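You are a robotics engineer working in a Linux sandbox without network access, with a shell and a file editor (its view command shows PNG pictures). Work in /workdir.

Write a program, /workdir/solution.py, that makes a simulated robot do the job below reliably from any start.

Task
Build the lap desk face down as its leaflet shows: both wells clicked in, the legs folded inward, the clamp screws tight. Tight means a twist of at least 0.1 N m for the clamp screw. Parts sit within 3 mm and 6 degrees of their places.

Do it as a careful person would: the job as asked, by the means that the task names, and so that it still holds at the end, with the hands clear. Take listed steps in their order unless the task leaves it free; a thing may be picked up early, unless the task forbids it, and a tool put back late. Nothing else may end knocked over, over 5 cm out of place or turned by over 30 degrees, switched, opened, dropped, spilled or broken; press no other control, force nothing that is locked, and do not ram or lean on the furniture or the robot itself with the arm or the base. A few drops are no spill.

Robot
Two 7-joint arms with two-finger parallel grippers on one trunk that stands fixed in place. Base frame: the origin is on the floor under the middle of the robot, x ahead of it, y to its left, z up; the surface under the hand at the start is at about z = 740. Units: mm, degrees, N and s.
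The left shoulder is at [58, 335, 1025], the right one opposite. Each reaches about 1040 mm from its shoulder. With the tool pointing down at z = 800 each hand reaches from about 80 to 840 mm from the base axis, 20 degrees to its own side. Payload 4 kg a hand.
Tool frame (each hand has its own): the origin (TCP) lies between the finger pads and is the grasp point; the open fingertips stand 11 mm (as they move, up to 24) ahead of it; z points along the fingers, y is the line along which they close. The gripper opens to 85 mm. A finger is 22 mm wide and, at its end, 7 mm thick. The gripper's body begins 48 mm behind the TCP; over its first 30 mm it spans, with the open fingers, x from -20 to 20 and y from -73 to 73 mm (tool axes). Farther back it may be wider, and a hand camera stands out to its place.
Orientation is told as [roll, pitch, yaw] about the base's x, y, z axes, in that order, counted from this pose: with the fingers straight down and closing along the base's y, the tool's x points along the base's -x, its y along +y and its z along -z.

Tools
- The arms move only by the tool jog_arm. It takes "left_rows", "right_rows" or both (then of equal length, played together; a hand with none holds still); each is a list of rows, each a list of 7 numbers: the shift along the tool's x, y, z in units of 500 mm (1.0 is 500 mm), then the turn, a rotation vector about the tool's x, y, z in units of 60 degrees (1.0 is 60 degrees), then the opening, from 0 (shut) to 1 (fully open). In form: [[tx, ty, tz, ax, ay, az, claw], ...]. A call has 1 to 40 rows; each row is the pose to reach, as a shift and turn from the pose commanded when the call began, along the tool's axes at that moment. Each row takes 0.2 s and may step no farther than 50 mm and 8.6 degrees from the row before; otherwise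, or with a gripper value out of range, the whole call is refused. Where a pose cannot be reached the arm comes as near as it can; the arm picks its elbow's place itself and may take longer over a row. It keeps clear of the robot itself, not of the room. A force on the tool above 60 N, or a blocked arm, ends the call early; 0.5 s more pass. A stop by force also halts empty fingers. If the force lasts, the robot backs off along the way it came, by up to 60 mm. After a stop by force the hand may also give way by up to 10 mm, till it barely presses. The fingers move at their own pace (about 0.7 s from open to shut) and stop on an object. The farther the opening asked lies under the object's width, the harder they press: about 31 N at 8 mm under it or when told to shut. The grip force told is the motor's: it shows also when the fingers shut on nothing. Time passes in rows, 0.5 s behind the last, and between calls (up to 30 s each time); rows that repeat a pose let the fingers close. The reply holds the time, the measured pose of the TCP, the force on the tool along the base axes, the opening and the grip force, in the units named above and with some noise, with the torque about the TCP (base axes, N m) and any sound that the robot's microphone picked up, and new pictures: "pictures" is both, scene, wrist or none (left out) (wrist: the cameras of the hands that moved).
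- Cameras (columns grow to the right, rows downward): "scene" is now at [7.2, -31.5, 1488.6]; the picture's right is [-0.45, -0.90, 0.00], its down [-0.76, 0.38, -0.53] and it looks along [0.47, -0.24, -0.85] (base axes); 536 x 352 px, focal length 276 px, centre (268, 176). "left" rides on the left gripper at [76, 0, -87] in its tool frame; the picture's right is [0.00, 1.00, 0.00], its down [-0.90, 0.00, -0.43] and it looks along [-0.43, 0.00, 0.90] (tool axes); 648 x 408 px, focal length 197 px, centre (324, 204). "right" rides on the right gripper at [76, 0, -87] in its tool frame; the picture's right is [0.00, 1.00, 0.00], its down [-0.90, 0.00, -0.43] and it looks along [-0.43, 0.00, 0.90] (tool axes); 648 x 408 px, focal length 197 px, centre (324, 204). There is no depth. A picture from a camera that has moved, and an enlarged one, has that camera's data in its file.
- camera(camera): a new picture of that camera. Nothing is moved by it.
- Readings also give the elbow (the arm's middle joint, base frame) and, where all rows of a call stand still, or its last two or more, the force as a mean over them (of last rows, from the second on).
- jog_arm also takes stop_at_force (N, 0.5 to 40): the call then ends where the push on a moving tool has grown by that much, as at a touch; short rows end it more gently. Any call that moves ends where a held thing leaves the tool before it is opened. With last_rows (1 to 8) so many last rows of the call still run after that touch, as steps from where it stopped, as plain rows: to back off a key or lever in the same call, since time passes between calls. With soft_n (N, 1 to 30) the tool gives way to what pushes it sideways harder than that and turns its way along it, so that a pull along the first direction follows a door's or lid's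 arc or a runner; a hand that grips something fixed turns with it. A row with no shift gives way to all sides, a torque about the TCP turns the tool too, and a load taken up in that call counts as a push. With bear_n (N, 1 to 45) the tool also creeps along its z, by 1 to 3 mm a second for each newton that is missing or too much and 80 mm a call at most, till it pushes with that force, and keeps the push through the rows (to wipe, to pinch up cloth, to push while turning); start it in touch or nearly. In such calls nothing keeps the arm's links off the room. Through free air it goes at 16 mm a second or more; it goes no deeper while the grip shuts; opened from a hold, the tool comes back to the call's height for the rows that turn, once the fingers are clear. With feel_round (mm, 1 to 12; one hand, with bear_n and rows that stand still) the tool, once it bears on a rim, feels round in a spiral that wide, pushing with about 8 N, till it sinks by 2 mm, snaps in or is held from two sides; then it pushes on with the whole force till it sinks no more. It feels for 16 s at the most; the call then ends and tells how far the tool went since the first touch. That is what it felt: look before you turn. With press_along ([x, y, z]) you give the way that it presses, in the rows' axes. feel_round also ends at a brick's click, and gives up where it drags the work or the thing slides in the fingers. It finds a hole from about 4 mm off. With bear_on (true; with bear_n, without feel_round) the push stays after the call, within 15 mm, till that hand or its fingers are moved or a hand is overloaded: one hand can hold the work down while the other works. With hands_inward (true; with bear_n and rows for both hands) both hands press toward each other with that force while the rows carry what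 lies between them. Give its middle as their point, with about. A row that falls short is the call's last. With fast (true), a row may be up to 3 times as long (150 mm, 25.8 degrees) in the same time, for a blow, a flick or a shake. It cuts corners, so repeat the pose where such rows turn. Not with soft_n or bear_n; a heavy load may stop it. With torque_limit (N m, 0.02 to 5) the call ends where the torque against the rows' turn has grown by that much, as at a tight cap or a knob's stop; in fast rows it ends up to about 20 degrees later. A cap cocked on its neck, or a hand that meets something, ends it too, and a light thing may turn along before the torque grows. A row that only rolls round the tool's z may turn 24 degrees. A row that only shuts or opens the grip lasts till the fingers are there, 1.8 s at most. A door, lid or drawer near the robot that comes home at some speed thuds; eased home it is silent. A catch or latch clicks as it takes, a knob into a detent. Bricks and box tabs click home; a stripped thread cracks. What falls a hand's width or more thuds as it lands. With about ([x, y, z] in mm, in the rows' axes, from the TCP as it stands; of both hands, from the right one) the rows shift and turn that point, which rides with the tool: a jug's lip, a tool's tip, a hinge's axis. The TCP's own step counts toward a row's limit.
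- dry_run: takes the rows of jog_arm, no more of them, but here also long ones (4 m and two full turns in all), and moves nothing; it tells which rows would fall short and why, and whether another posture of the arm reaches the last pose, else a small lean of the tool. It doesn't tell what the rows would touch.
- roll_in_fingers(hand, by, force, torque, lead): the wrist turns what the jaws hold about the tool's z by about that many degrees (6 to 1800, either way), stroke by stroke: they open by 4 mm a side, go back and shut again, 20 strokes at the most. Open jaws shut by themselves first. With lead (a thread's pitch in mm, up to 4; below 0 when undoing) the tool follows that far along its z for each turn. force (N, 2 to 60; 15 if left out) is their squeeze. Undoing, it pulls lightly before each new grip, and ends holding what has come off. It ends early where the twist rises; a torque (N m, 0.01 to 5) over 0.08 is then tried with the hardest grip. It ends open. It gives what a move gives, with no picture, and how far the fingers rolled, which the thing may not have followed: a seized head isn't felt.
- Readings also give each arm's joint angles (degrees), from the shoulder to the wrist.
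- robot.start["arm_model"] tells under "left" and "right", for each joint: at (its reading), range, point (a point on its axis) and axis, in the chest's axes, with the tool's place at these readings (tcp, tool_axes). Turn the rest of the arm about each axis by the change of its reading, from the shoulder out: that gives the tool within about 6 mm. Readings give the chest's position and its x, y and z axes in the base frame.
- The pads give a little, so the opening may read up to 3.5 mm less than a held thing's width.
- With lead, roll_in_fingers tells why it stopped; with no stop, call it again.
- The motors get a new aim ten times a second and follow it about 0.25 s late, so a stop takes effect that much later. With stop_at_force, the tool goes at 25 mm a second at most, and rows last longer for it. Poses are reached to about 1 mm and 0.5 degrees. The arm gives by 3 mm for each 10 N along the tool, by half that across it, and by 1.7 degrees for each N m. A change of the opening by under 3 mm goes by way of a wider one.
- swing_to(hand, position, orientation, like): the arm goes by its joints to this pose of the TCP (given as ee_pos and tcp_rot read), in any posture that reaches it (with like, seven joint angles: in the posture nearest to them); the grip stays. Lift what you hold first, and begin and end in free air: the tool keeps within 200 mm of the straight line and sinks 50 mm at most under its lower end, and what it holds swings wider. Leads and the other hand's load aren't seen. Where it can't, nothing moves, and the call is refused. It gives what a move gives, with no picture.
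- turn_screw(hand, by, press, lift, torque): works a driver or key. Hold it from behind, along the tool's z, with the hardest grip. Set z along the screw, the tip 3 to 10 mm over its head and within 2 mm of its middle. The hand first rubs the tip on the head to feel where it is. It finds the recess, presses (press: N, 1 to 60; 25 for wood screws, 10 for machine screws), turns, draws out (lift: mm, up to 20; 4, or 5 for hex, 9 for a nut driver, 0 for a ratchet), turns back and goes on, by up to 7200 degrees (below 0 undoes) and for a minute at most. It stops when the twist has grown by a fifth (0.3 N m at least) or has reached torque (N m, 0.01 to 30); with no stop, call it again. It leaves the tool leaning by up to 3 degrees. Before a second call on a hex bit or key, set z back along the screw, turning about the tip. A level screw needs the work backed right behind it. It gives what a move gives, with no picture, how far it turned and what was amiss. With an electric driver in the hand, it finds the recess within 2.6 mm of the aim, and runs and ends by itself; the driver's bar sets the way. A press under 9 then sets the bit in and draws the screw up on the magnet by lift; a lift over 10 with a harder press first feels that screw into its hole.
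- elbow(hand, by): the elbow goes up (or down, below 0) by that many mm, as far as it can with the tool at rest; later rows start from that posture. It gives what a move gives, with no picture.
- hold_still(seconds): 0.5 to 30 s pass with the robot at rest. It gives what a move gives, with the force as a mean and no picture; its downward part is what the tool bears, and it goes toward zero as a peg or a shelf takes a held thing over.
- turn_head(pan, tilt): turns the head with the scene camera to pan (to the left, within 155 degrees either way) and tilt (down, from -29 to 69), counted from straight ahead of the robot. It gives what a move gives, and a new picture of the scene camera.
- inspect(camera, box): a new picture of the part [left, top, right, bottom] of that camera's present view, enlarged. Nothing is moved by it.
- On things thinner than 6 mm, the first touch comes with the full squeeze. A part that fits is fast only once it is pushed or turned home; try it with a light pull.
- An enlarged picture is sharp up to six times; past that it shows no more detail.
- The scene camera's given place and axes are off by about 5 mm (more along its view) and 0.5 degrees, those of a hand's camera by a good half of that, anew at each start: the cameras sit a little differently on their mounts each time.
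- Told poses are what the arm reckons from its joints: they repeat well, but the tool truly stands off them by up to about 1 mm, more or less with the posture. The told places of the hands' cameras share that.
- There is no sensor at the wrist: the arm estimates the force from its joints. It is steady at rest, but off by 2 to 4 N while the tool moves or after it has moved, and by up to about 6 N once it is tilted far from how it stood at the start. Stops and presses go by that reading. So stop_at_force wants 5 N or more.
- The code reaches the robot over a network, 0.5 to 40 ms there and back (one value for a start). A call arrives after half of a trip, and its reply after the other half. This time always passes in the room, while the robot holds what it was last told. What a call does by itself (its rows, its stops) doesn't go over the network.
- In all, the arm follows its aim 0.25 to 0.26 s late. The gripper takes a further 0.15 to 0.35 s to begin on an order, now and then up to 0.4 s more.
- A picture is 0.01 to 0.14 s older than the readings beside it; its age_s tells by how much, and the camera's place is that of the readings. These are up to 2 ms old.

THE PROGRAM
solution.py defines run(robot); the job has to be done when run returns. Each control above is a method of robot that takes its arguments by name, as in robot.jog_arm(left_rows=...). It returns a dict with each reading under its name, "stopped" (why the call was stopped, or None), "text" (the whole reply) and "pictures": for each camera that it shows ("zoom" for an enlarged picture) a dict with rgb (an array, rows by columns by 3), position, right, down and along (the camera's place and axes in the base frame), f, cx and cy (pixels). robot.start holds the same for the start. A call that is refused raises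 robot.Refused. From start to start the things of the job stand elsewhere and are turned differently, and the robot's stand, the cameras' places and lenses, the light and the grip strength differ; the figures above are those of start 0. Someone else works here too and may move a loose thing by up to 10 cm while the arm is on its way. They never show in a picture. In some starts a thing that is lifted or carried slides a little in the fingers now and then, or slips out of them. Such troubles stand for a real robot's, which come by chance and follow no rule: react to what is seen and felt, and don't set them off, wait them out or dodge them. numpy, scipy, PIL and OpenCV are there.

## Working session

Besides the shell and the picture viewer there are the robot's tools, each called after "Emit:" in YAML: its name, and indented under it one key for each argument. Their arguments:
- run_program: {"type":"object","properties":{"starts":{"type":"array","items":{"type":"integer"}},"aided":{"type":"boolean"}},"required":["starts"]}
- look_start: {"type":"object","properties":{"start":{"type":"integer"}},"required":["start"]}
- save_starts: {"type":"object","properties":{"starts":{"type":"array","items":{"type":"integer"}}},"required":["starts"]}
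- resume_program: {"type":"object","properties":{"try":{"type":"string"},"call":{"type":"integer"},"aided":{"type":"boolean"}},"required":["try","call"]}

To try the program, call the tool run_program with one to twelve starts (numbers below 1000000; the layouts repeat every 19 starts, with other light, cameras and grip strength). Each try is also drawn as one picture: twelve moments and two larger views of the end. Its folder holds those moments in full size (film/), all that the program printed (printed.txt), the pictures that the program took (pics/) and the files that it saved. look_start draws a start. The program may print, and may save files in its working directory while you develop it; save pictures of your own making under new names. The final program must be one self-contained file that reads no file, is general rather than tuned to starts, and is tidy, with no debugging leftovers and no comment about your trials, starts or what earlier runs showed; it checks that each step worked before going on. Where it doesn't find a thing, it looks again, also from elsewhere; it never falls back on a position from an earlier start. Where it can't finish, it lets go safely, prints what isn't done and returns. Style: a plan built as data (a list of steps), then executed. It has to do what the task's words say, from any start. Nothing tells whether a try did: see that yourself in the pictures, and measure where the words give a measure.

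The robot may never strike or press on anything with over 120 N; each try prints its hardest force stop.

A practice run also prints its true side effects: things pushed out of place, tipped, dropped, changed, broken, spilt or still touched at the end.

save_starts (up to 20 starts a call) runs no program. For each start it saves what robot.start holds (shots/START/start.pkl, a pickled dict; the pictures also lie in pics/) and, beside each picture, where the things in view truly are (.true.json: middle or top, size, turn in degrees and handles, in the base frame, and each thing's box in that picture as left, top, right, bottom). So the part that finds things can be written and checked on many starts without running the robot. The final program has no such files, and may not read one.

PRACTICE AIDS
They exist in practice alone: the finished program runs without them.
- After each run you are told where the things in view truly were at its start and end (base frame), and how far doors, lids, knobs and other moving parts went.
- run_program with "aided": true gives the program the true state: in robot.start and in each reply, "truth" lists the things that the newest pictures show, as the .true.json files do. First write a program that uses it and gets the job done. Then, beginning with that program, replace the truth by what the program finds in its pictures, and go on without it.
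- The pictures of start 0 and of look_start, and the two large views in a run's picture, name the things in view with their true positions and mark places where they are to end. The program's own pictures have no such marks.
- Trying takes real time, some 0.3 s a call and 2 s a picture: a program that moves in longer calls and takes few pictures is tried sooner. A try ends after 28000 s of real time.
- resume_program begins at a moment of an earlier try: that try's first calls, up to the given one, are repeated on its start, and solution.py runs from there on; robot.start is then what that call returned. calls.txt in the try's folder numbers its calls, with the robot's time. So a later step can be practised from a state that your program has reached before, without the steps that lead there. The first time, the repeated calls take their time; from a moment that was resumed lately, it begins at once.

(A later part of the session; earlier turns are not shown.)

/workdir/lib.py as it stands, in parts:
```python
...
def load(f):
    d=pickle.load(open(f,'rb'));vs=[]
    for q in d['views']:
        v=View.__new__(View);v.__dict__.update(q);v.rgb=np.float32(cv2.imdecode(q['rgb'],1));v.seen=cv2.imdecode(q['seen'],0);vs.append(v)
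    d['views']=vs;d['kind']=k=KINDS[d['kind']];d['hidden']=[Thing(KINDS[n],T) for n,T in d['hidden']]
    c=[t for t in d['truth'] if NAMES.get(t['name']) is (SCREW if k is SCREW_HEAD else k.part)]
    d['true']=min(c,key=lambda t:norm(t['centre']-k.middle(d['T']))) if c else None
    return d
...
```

Emit:
run_program:
  starts: [133,121,125,129,132,127,130,124]
  aided: true

```text
start 133: the program ran to its end; ended at 320 s after 173 calls; force stops 0; side effects: none; picture: runs/046_start133/film.png
truly, at the start (base frame, mm): desk board middle [336.0, -109.0, 755.0], turned -94.0 degrees; folding leg middle [335.0, -434.0, 745.0], turned -115.0 degrees; folding leg middle [612.0, -414.0, 745.0], turned -103.0 degrees; leg clamp middle [389.0, 153.0, 744.0], turned 158.0 degrees; leg clamp middle [522.0, -94.0, 744.0], turned -7.0 degrees; leg clamp middle [507.0, 103.0, 744.0], turned 104.0 degrees; leg clamp middle [611.0, 143.0, 744.0], turned -54.0 degrees; clamp screw middle [465.0, 117.0, 751.0], turned 125.0 degrees; clamp screw middle [663.0, -279.0, 751.0], turned -66.0 degrees; clamp screw middle [503.0, 0.0, 751.0], turned 69.0 degrees; clamp screw middle [627.0, -212.0, 751.0], turned 61.0 degrees; pen well middle [535.0, -247.0, 753.0], turned 98.0 degrees; crayon well middle [536.0, -169.0, 752.0], turned -85.0 degrees; bangle middle [525.0, 250.0, 747.0], turned 130.0 degrees; bangle middle [620.0, 250.0, 747.0], turned -173.0 degrees; bangle middle [520.0, 345.0, 747.0], turned -150.0 degrees
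truly, at the end (base frame, mm): desk board middle [335.0, -109.0, 755.0], turned -94.0 degrees; folding leg middle [331.0, -189.0, 757.0], turned 86.0 degrees; folding leg middle [340.0, -29.0, 757.0], turned -94.0 degrees; leg clamp middle [389.0, 153.0, 744.0], turned 158.0 degrees; leg clamp middle [522.0, -94.0, 744.0], turned -7.0 degrees; leg clamp middle [507.0, 103.0, 744.0], turned 104.0 degrees; leg clamp middle [611.0, 143.0, 744.0], turned -54.0 degrees; clamp screw middle [627.0, -212.0, 751.0], turned 61.0 degrees; pen well middle [331.0, -187.0, 757.0], turned 3.0 degrees; crayon well middle [340.0, -31.0, 756.0], turned 86.0 degrees; bangle middle [520.0, 345.0, 747.0], turned -150.0 degrees; bangle middle [525.0, 250.0, 747.0], turned 130.0 degrees
fit leg 1: by survey
sim 320 real 225 cpu 22

start 121: the program ran to its end; ended at 309 s after 172 calls; force stops 0; side effects: none; picture: runs/046_start121/film.png
truly, at the start (base frame, mm): desk board middle [344.0, -26.0, 755.0], turned -91.0 degrees; folding leg middle [334.0, -359.0, 745.0], turned -162.0 degrees; folding leg middle [549.0, -385.0, 745.0], turned -45.0 degrees; leg clamp middle [517.0, 90.0, 744.0], turned 9.0 degrees; leg clamp middle [512.0, -13.0, 744.0], turned 132.0 degrees; leg clamp middle [644.0, 176.0, 744.0], turned 2.0 degrees; leg clamp middle [587.0, -211.0, 744.0], turned -19.0 degrees; clamp screw middle [467.0, 234.0, 751.0], turned -81.0 degrees; clamp screw middle [647.0, -136.0, 751.0], turned -36.0 degrees; clamp screw middle [530.0, 186.0, 751.0], turned -162.0 degrees; clamp screw middle [493.0, 31.0, 751.0], turned -52.0 degrees; pen well middle [510.0, -230.0, 753.0], turned -81.0 degrees; crayon well middle [540.0, -124.0, 752.0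], turned -89.0 degrees; screw holder middle [570.0, 50.0, 746.0], turned -90.0 degrees; lap desk leaflet middle [803.0, -183.0, 873.0], turned -83.0 degrees; bangle middle [525.0, 300.0, 747.0], turned 130.0 degrees
truly, at the end (base frame, mm): desk board middle [344.0, -26.0, 755.0], turned -91.0 degrees; folding leg middle [346.0, 55.0, 757.0], turned -91.0 degrees; folding leg middle [342.0, -106.0, 757.0], turned 89.0 degrees; leg clamp middle [517.0, 90.0, 744.0], turned 9.0 degrees; leg clamp middle [512.0, -13.0, 744.0], turned 132.0 degrees; leg clamp middle [644.0, 176.0, 744.0], turned 2.0 degrees; leg clamp middle [587.0, -211.0, 744.0], turned -19.0 degrees; clamp screw middle [467.0, 234.0, 751.0], turned -81.0 degrees; clamp screw middle [647.0, -136.0, 751.0], turned -36.0 degrees; clamp screw middle [493.0, 31.0, 751.0], turned -52.0 degrees; pen well middle [342.0, -104.0, 757.0], turned -171.0 degrees; crayon well middle [345.0, 52.0, 756.0], turned 89.0 degrees; bangle middle [520.0, 395.0, 747.0], turned -150.0 degrees; bangle middle [525.0, 300.0, 747.0], turned 130.0 degrees
fit leg 2: something is in the way of the leg
sim 309 real 216 cpu 22

start 125: the program ran to its end; ended at 274 s after 142 calls; force stops 0; side effects: none; picture: runs/046_start125/film.png
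truly, at the start (base frame, mm): desk board middle [407.0, -133.0, 755.0], turned -87.0 degrees; folding leg middle [369.0, -411.0, 745.0], turned -95.0 degrees; folding leg middle [590.0, -421.0, 745.0], turned -63.0 degrees; leg clamp middle [450.0, 102.0, 744.0], turned -166.0 degrees; leg clamp middle [667.0, -262.0, 744.0], turned 107.0 degrees; leg clamp middle [657.0, -103.0, 744.0], turned -159.0 degrees; leg clamp middle [597.0, -111.0, 744.0], turned 173.0 degrees; clamp screw middle [641.0, 101.0, 751.0], turned 128.0 degrees; clamp screw middle [552.0, -77.0, 751.0], turned -149.0 degrees; clamp screw middle [579.0, 133.0, 751.0], turned -155.0 degrees; clamp screw middle [513.0, 149.0, 751.0], turned -172.0 degrees; pen well middle [586.0, -262.0, 753.0], turned -138.0 degrees; crayon well middle [619.0, -165.0, 752.0], turned -96.0 degrees; bangle middle [575.0, 250.0, 747.0], turned 130.0 degrees; screw holder middle [620.0, 0.0, 746.0], turned -90.0 degrees; bangle middle [670.0, 250.0, 747.0], turned -173.0 degrees
truly, at the end (base frame, mm): desk board middle [406.0, -133.0, 755.0], turned -87.0 degrees; folding leg middle [400.0, -214.0, 757.0], turned 93.0 degrees; folding leg middle [403.0, -54.0, 757.0], turned -87.0 degrees; leg clamp middle [450.0, 102.0, 744.0], turned -166.0 degrees; leg clamp middle [667.0, -262.0, 744.0], turned 107.0 degrees; leg clamp middle [657.0, -103.0, 744.0], turned -159.0 degrees; leg clamp middle [597.0, -111.0, 744.0], turned 173.0 degrees; clamp screw middle [641.0, 101.0, 751.0], turned 128.0 degrees; clamp screw middle [552.0, -77.0, 751.0], turned -149.0 degrees; clamp screw middle [579.0, 133.0, 751.0], turned -155.0 degrees; clamp screw middle [513.0, 149.0, 751.0], turned -172.0 degrees; pen well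 middle [410.0, -211.0, 757.0], turned 133.0 degrees; crayon well middle [402.0, -55.0, 756.0], turned 93.0 degrees; bangle middle [570.0, 345.0, 747.0], turned -150.0 degrees
fit leg 1: by survey
sim 274 real 189 cpu 21

start 129: the program ran to its end; ended at 303 s after 165 calls; force stops 0; side effects: none; picture: runs/046_start129/film.png
truly, at the start (base frame, mm): desk board middle [452.0, -131.0, 755.0], turned -90.0 degrees; folding leg middle [476.0, -392.0, 745.0], turned -89.0 degrees; folding leg middle [702.0, -397.0, 745.0], turned -105.0 degrees; leg clamp middle [460.0, 106.0, 744.0], turned 100.0 degrees; leg clamp middle [662.0, 130.0, 744.0], turned -44.0 degrees; leg clamp middle [807.0, 66.0, 744.0], turned 95.0 degrees; leg clamp middle [664.0, -110.0, 744.0], turned -4.0 degrees; clamp screw middle [588.0, -105.0, 751.0], turned 91.0 degrees; clamp screw middle [764.0, -183.0, 751.0], turned 161.0 degrees; clamp screw middle [711.0, -218.0, 751.0], turned 168.0 degrees; clamp screw middle [506.0, 173.0, 751.0], turned 154.0 degrees; pen well middle [640.0, -251.0, 753.0], turned -153.0 degrees; crayon well middle [663.0, -168.0, 752.0], turned -93.0 degrees; bangle middle [625.0, 250.0, 747.0], turned 130.0 degrees; screw holder middle [670.0, 0.0, 746.0], turned -90.0 degrees; bangle middle [720.0, 250.0, 747.0], turned -173.0 degrees
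truly, at the end (base frame, mm): desk board middle [452.0, -131.0, 755.0], turned -90.0 degrees; folding leg middle [453.0, -210.0, 757.0], turned 90.0 degrees; folding leg middle [452.0, -51.0, 757.0], turned -91.0 degrees; leg clamp middle [460.0, 106.0, 744.0], turned 100.0 degrees; leg clamp middle [662.0, 130.0, 744.0], turned -44.0 degrees; leg clamp middle [807.0, 66.0, 744.0], turned 95.0 degrees; leg clamp middle [664.0, -110.0, 744.0], turned -4.0 degrees; clamp screw middle [653.0, -80.0, 744.0], turned 98.0 degrees; clamp screw middle [764.0, -183.0, 751.0], turned 161.0 degrees; clamp screw middle [711.0, -218.0, 751.0], turned 168.0 degrees; clamp screw middle [506.0, 173.0, 751.0], turned 154.0 degrees; pen well middle [452.0, -209.0, 757.0], turned 116.0 degrees; crayon well middle [452.0, -53.0, 756.0], turned 89.0 degrees
fit leg 1: by survey
sim 303 real 216 cpu 22

start 132: the program ran to its end; ended at 279 s after 157 calls; force stops 0; side effects: none; picture: runs/046_start132/film.png
truly, at the start (base frame, mm): desk board middle [394.0, -80.0, 755.0], turned -91.0 degrees; folding leg middle [354.0, -419.0, 745.0], turned -177.0 degrees; folding leg middle [566.0, -420.0, 745.0], turned 117.0 degrees; leg clamp middle [552.0, 133.0, 744.0], turned 55.0 degrees; leg clamp middle [547.0, -84.0, 744.0], turned 124.0 degrees; leg clamp middle [724.0, 117.0, 744.0], turned 68.0 degrees; leg clamp middle [559.0, -250.0, 744.0], turned 129.0 degrees; clamp screw middle [735.0, -195.0, 751.0], turned -23.0 degrees; clamp screw middle [581.0, -20.0, 751.0], turned -13.0 degrees; clamp screw middle [539.0, -31.0, 751.0], turned 125.0 degrees; clamp screw middle [592.0, -85.0, 751.0], turned -68.0 degrees; pen well middle [656.0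, -261.0, 753.0], turned 173.0 degrees; crayon well middle [593.0, -160.0, 752.0], turned -85.0 degrees; bangle middle [575.0, 250.0, 747.0], turned 130.0 degrees; screw holder middle [620.0, 0.0, 746.0], turned -90.0 degrees; bangle middle [670.0, 250.0, 747.0], turned -173.0 degrees
truly, at the end (base frame, mm): desk board middle [394.0, -80.0, 755.0], turned -91.0 degrees; folding leg middle [393.0, -161.0, 757.0], turned 89.0 degrees; folding leg middle [395.0, 0.0, 757.0], turned -91.0 degrees; leg clamp middle [552.0, 133.0, 744.0], turned 55.0 degrees; leg clamp middle [547.0, -84.0, 744.0], turned 124.0 degrees; leg clamp middle [724.0, 117.0, 744.0], turned 68.0 degrees; leg clamp middle [559.0, -250.0, 744.0], turned 129.0 degrees; clamp screw middle [735.0, -195.0, 751.0], turned -23.0 degrees; clamp screw middle [581.0, -20.0, 751.0], turned -13.0 degrees; clamp screw middle [539.0, -31.0, 751.0], turned 125.0 degrees; clamp screw middle [592.0, -85.0, 751.0], turned -68.0 degrees; pen well middle [393.0, -158.0, 757.0], turned 82.0 degrees; crayon well middle [395.0, -2.0, 756.0], turned 89.0 degrees; bangle middle [570.0, 345.0, 747.0], turned -150.0 degrees
sim 279 real 186 cpu 16

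start 127: the program ran to its end; ended at 319 s after 176 calls; force stops 0; side effects: none; picture: runs/046_start127/film.png
truly, at the start (base frame, mm): desk board middle [339.0, -55.0, 755.0], turned -90.0 degrees; folding leg middle [318.0, -370.0, 745.0], turned -101.0 degrees; folding leg middle [517.0, -372.0, 745.0], turned 173.0 degrees; leg clamp middle [503.0, -22.0, 744.0], turned 15.0 degrees; leg clamp middle [531.0, -156.0, 744.0], turned -167.0 degrees; leg clamp middle [396.0, 234.0, 744.0], turned 36.0 degrees; leg clamp middle [456.0, 205.0, 744.0], turned 58.0 degrees; clamp screw middle [502.0, 31.0, 751.0], turned 142.0 degrees; clamp screw middle [548.0, -67.0, 751.0], turned -81.0 degrees; clamp screw middle [626.0, -285.0, 751.0], turned 88.0 degrees; pen well middle [532.0, -226.0, 753.0], turned 90.0 degrees; crayon well middle [627.0, -170.0, 752.0], turned -44.0 degrees; lap desk leaflet middle [815.0, -164.0, 873.0], turned -88.0 degrees; bangle middle [525.0, 300.0, 747.0], turned 130.0 degrees; screw holder middle [570.0, 50.0, 746.0], turned -90.0 degrees; bangle middle [620.0, 300.0, 747.0], turned -173.0 degrees
truly, at the end (base frame, mm): desk board middle [339.0, -56.0, 755.0], turned -90.0 degrees; folding leg middle [339.0, -136.0, 757.0], turned 90.0 degrees; folding leg middle [339.0, 24.0, 757.0], turned -90.0 degrees; leg clamp middle [503.0, -22.0, 744.0], turned 15.0 degrees; leg clamp middle [531.0, -156.0, 744.0], turned -167.0 degrees; leg clamp middle [396.0, 234.0, 744.0], turned 36.0 degrees; leg clamp middle [456.0, 205.0, 744.0], turned 58.0 degrees; pen well middle [339.0, -134.0, 757.0], turned -1.0 degrees; crayon well middle [339.0, 22.0, 756.0], turned 90.0 degrees; bangle middle [520.0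, 395.0, 747.0], turned -150.0 degrees; bangle middle [525.0, 300.0, 747.0], turned 130.0 degrees
fit leg 1: by survey
sim 319 real 233 cpu 23

start 130: the program ran to its end; ended at 322 s after 190 calls; force stops 0; side effects: none; picture: runs/046_start130/film.png
truly, at the start (base frame, mm): desk board middle [403.0, 4.0, 755.0], turned 92.0 degrees; folding leg middle [369.0, -372.0, 745.0], turned 20.0 degrees; folding leg middle [592.0, -368.0, 745.0], turned 12.0 degrees; leg clamp middle [580.0, -70.0, 744.0], turned 59.0 degrees; leg clamp middle [655.0, 200.0, 744.0], turned -175.0 degrees; leg clamp middle [492.0, -223.0, 744.0], turned -61.0 degrees; leg clamp middle [565.0, 67.0, 744.0], turned -178.0 degrees; clamp screw middle [556.0, -191.0, 751.0], turned 123.0 degrees; clamp screw middle [638.0, 163.0, 751.0], turned -146.0 degrees; clamp screw middle [715.0, -128.0, 751.0], turned 133.0 degrees; clamp screw middle [574.0, 16.0, 751.0], turned 74.0 degrees; pen well middle [637.0, -192.0, 753.0], turned 170.0 degrees; crayon well middle [378.0, -209.0, 752.0], turned 91.0 degrees; bangle middle [575.0, 300.0, 747.0], turned 130.0 degrees; screw holder middle [620.0, 50.0, 746.0], turned -90.0 degrees; bangle middle [570.0, 395.0, 747.0], turned -150.0 degrees
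truly, at the end (base frame, mm): desk board middle [403.0, 4.0, 755.0], turned 92.0 degrees; folding leg middle [405.0, -76.0, 757.0], turned 92.0 degrees; folding leg middle [400.0, 84.0, 757.0], turned -88.0 degrees; leg clamp middle [580.0, -70.0, 744.0], turned 59.0 degrees; leg clamp middle [655.0, 200.0, 744.0], turned -175.0 degrees; leg clamp middle [492.0, -223.0, 744.0], turned -61.0 degrees; leg clamp middle [565.0, 67.0, 744.0], turned -178.0 degrees; clamp screw middle [556.0, -191.0, 751.0], turned 123.0 degrees; clamp screw middle [715.0, -128.0, 751.0], turned 133.0 degrees; pen well middle [400.0, 82.0, 757.0], turned -98.0 degrees; crayon well middle [405.0, -74.0, 756.0], turned 92.0 degrees; bangle middle [570.0, 395.0, 747.0], turned -150.0 degrees; bangle middle [575.0, 300.0, 747.0], turned 130.0 degrees
fit leg 1: by survey
fit leg 2: by survey
sim 322 real 234 cpu 28

start 124: the program ran to its end; ended at 302 s after 176 calls; force stops 0; side effects: none; picture: runs/046_start124/film.png
truly, at the start (base frame, mm): desk board middle [341.0, -81.0, 755.0], turned -87.0 degrees; folding leg middle [334.0, -364.0, 745.0], turned 105.0 degrees; folding leg middle [567.0, -397.0, 745.0], turned 92.0 degrees; leg clamp middle [514.0, -10.0, 744.0], turned 172.0 degrees; leg clamp middle [566.0, 204.0, 744.0], turned 137.0 degrees; leg clamp middle [495.0, 57.0, 744.0], turned -57.0 degrees; leg clamp middle [524.0, -132.0, 744.0], turned 96.0 degrees; clamp screw middle [449.0, 194.0, 751.0], turned -36.0 degrees; clamp screw middle [483.0, 120.0, 751.0], turned -122.0 degrees; clamp screw middle [355.0, 176.0, 751.0], turned -64.0 degrees; clamp screw middle [523.0, 110.0, 751.0], turned 162.0 degrees; pen well middle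 [533.0, -255.0, 753.0], turned 24.0 degrees; crayon well middle [620.0, -163.0, 752.0], turned -103.0 degrees; screw holder middle [570.0, 50.0, 746.0], turned -90.0 degrees; assembly screwdriver middle [643.0, 3.0, 755.0], turned -97.0 degrees; bangle middle [525.0, 300.0, 747.0], turned 130.0 degrees
truly, at the end (base frame, mm): desk board middle [341.0, -81.0, 755.0], turned -87.0 degrees; folding leg middle [337.0, 0.0, 757.0], turned -87.0 degrees; folding leg middle [345.0, -161.0, 757.0], turned 94.0 degrees; leg clamp middle [514.0, -10.0, 744.0], turned 172.0 degrees; leg clamp middle [566.0, 204.0, 744.0], turned 137.0 degrees; leg clamp middle [495.0, 57.0, 744.0], turned -57.0 degrees; leg clamp middle [524.0, -132.0, 744.0], turned 96.0 degrees; clamp screw middle [355.0, 176.0, 751.0], turned -64.0 degrees; pen well middle [345.0, -159.0, 757.0], turned -63.0 degrees; crayon well middle [337.0, -3.0, 756.0], turned 93.0 degrees; bangle middle [520.0, 395.0, 747.0], turned -150.0 degrees; bangle middle [525.0, 300.0, 747.0], turned 130.0 degrees
fit leg 1: by survey
fit leg 2: by survey
sim 302 real 218 cpu 27
```

```bash
cd /workdir && grep -E "OFFSET|SEE.* leg s|chose" runs/046_start125/log.txt | tail -7 | cut -c1-160; echo; grep -B7 "!! pick" runs/046_start121/log.txt | sed -E 's/F\[[^]]*\] T[-0-9.]+ //'| cut -c1-170; grep chose runs/046_start121/log.txt | tail -2;  echo; grep CLEAR runs/046_*/log.txt | sed 's/runs.046_//; s/.log.txt: */ /' | sort -k5 -n | head -6; python3 - <<'E'
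import pickle,glob,numpy as np
last=None
for f in sorted(glob.glob('runs/046_start129/see*.pkl')):
    d=pickle.load(open(f,'rb')); c=[(t['centre'],t['tilt']) for t in d['truth'] if t['name']=='clamp screw' and abs(t['centre'][1]+90)<40]
    if c and c!=last: print(f[-10:],d['fn'],c); last=c
E
grep -E "truth \[|chose|CLEAR" runs/046_start129/log.txt | cut -c1-210 | grep -vE "CLEAR [0-9]{3}" | head -24
```

```text
 206.2 #114    chose right [ 367.74 -407.49  740.    -95.23    0.      0.  ] [ 450.8  -399.58  767.94  -95.23  -24.      0.  ] 24
 219.3 #119 SEE 031 see_loose leg s0.72 mid[ 368.93 -411.13  744.44] ypr[-95.   0.   0.] d[ 1.2  -3.64 -0.56] TRUE [369, -411, 745] y-95 t0
 245.7 #129 SEE 032 see_load leg s0.63 mid[ 408.73 -210.36  797.44] ypr[93.31 -0.19  3.85] d[-0.27  2.78 -5.92] TRUE [409, -212, 799] y94 t3
 245.7 #129 SEE 033 see_load leg s0.74 mid[ 408.74 -210.49  797.16] ypr[93.39  0.65  3.02] d[-0.26  2.65 -6.2 ] TRUE [409, -212, 799] y94 t3
 245.7 #129 OFFSET -9.4
 256.9 #138 SEE 036 check_seat leg s0.47 mid[ 410.11 -213.1   756.58] ypr[93.39 -0.2   0.62] d[-0.49 -0.44 -0.25] TRUE [400, -214, 757] y93 t0
 256.9 #138 SEE 037 check_seat leg s0.48 mid[ 418.29 -212.63  756.51] ypr[93.28 -0.25  0.47] d[ 7.69  0.03 -0.32] TRUE [400, -214, 757] y93 t0

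 190.1 #108 CLEAR 33 at 0.40 [506.0, -329.0, 783.0] low 783 wall 23 load None
 194.3 #109    r swing   p[508.5, -339.1, 814.1] r[0.1, -24.1, 44.4] g18.5/0.1 q3,7=-0.2,-68.0 ey-397
 195.4 #110    r jog_a 3x[0.0, 0.0, 0.0, -0.0, 0.0, -0.0, 18.0]  p[508.6, -339.0, 814.0] r[0.1, -24.1, 44.4] g18.5/0.1 q3,7=-0.3,-68.0 ey-397
 196.8 #111    r jog_a 2x[0.0, 0.0, 0.0, 0.0, 0.0, 0.0, 24.0]  p[508.6, -339.0, 814.0] r[0.1, -24.1, 43.9] g24.5/0.0 q3,7=-0.3,-68.1 ey-397
 196.8 #112 SEE 031 see_loose leg s0.78 mid[ 549.89 -385.83  744.77] ypr[-45.09   0.     0.  ] d[-0.81 -4.03 -0.23] TRUE [549, -385, 745] y-45 t0
 197.9 #113    r jog_a 2x[7.9, -2.3, 7.7, -0.3, 0.0, -0.6, 24.0]  p[507.2, -343.8, 803.3] r[0.1, -24.1, 44.8] g24.5/0.0 q3,7=-1.7,-64.8 ey-407
 201.7 #114    r jog_a 10x[14.6, 0.0, 32.9, -0.0, -0.0, 0.0, 24.0] {'stop_at_force': 7} p[513.7, -337.4, 778.8] r[-1.7, -24.5, 46.7] g24.5/0.0 q3,7=-6.4,-53.7 ey-423 the 
 201.7 #114 !! pick something is in the way of the leg
 222.8 #126    chose right [ 551.78 -382.96  740.    -45.13    0.      0.  ] [ 599.63 -314.8   767.94  134.87  -24.      0.  ] 24
 270.5 #149    chose right [ 338.87 -103.47  751.     89.26    0.23    0.07] [ 338.12 -163.36  777.1   179.26   -0.07    0.23] 24

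start124 235.8 #132 CLEAR 15 at 0.43 [411.0, -207.0, 776.0] low 776 wall 264 load leg
start121 250.2 #136 CLEAR 17 at 0.90 [289.0, -156.0, 786.0] low 786 wall 23 load leg
start130 130.3 #77 CLEAR 17 at 0.87 [386.0, 63.0, 786.0] low 786 wall 93 load leg
start121 255.4 #137 CLEAR 18 at 0.40 [410.0, -157.0, 780.0] low 780 wall 322 load leg
start121 66.8 #32 CLEAR 18 at 0.57 [401.0, -150.0, 788.0] low 787 wall 188 load pen well
start124 140.6 #77 CLEAR 18 at 0.77 [370.0, -170.0, 788.0] low 786 wall 97 load leg
see004.pkl see_loose [([588.0, -105.0, 751.0], 0)]
see016.pkl see_loose [([653.0, -80.0, 744.0], 80)]
  56.1 #26    chose right [ 638.56 -249.95  740.      0.24    0.      0.  ] [ 638.56 -249.95  775.12 -164.76    0.      0.  ] 60
  56.1 #26 CLEAR 51 at 0.90 [639.0, -274.0, 818.0] low 810 wall 217 load None
  79.3 #34 CLEAR 36 at 0.33 [564.0, -216.0, 788.0] low 786 wall 217 load pen well
  95.6 #46    chose right [ 662.55 -167.19  740.     87.1     0.      0.  ] [ 662.55 -167.19  776.69  177.1    -0.      0.  ] 36
  95.6 #46 CLEAR 24 at 0.03 [432.0, -226.0, 793.0] low 793 wall 217 load None
 109.0 #54 CLEAR 37 at 0.40 [564.0, -138.0, 789.0] low 788 wall 302 load crayon well
 128.5 #66    chose right [ 698.77 -395.19  740.   -104.78    0.      0.  ] [ 714.09 -337.17  765.85  165.22    0.      0.  ] 24
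 128.5 #66 CLEAR 25 at 0.13 [495.0, -53.0, 792.0] low 789 wall 129 load None
 148.0 #75 CLEAR 28 at 0.93 [396.0, -4.0, 798.0] low 798 wall 65 load leg
 163.2 #87 CLEAR 26 at 0.00 [456.0, 19.0, 788.0] low 788 wall 130 load None
 173.2 #96    truth [('board', 452, -131, 755, 0), ('g leg', 476, -392, 745, 0), ('clamp', 460, 106, 744, 0), ('clamp', 662, 130, 744, 0), ('clamp', 807, 66, 744, 0), ('clamp', 664, -110, 744, 0), ('screw', 653
 173.2 #96    chose right [443.8  -50.22 752.   -90.21   0.     0.  ] [444.02   9.78 777.85 179.79   0.     0.  ] 24
 173.2 #96 CLEAR 38 at 1.00 [433.0, 19.0, 800.0] low 800 wall 130 load None
 207.4 #115    chose right [ 475.53 -390.72  740.    -88.8     0.      0.  ] [ 393.22 -377.    767.94  -88.8   -24.      0.  ] 24
 207.4 #115 CLEAR 21 at 0.47 [459.0, -190.0, 790.0] low 790 wall 119 load None
 215.4 #116 CLEAR 31 at 0.57 [391.0, -369.0, 781.0] low 781 wall 119 load None
 227.8 #124 CLEAR 35 at 0.60 [532.0, -425.0, 775.0] low 775 wall 88 load leg
 232.3 #126 CLEAR 18 at 0.80 [469.0, -212.0, 787.0] low 786 wall 54 load leg
 242.8 #127 CLEAR 32 at 0.27 [514.0, -161.0, 784.0] low 784 wall 153 load leg
 258.5 #139    chose right [ 446.01 -210.6   751.83   89.75   -0.      0.02] [ 446.21 -270.61  779.77  179.75  -24.02   -0.  ] 24
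 258.5 #139 CLEAR 20 at 0.50 [534.0, -231.0, 782.0] low 782 wall 153 load None
 262.7 #141 CLEAR 24 at 0.20 [504.0, -252.0, 794.0] low 791 wall 188 load None
 268.1 #142 CLEAR 33 at 0.53 [453.0, -263.0, 795.0] low 795 wall 198 load None
 292.5 #161 CLEAR 22 at 0.43 [458.0, -261.0, 784.0] low 784 wall 200 load None
```

```bash
cd /workdir && ls && ls src && wc -l src/* && cat mk.sh
```

```text
__pycache__
dev
e1.py
e10.py
e11.py
e12.py
e13.py
e14.py
e15.py
e16.py
e17.py
e18.py
e2.py
e3.py
e4.py
e5.py
e6.py
e7.py
e8.py
e9.py
ed.py
ends.py
ev.sh
lg.sh
lib.py
lint.py
mk.sh
mont.py
pics
retry.py
runs
shots
solution.py
src
st.py
st10.py
st2.py
st3.py
st4.py
st5.py
st6.py
st7.py
st8.py
st9.py
start0
t.py
t10.py
t11.py
t12.py
t13.py
t14.py
t15.py
t16.py
t17.py
t18.py
t19.py
t2.py
t20.py
t21.py
t22.py
t23.py
t24.py
t25.py
t26.py
t27.py
t28.py
t29.py
t3.py
t4.py
t5.py
t6.py
t7.py
t8.py
t9.py
v
a_geom.py
b_parts.py
c_vision.py
d_arm.py
e_survey.py
f_plan.py
g_steps.py
h_run.py
z_debug.py
  107 src/a_geom.py
  108 src/b_parts.py
  290 src/c_vision.py
  183 src/d_arm.py
  202 src/e_survey.py
   85 src/f_plan.py
  478 src/g_steps.py
   43 src/h_run.py
  119 src/z_debug.py
 1615 total
#!/bin/sh
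# ./mk.sh -> with debug; ./mk.sh final -> without
cd /workdir; cat src/[a-y]_*.py > solution.py
[ "$1" = final ] || cat src/z_debug.py $1 >> solution.py
python3 -m py_compile solution.py && wc -l solution.py
```

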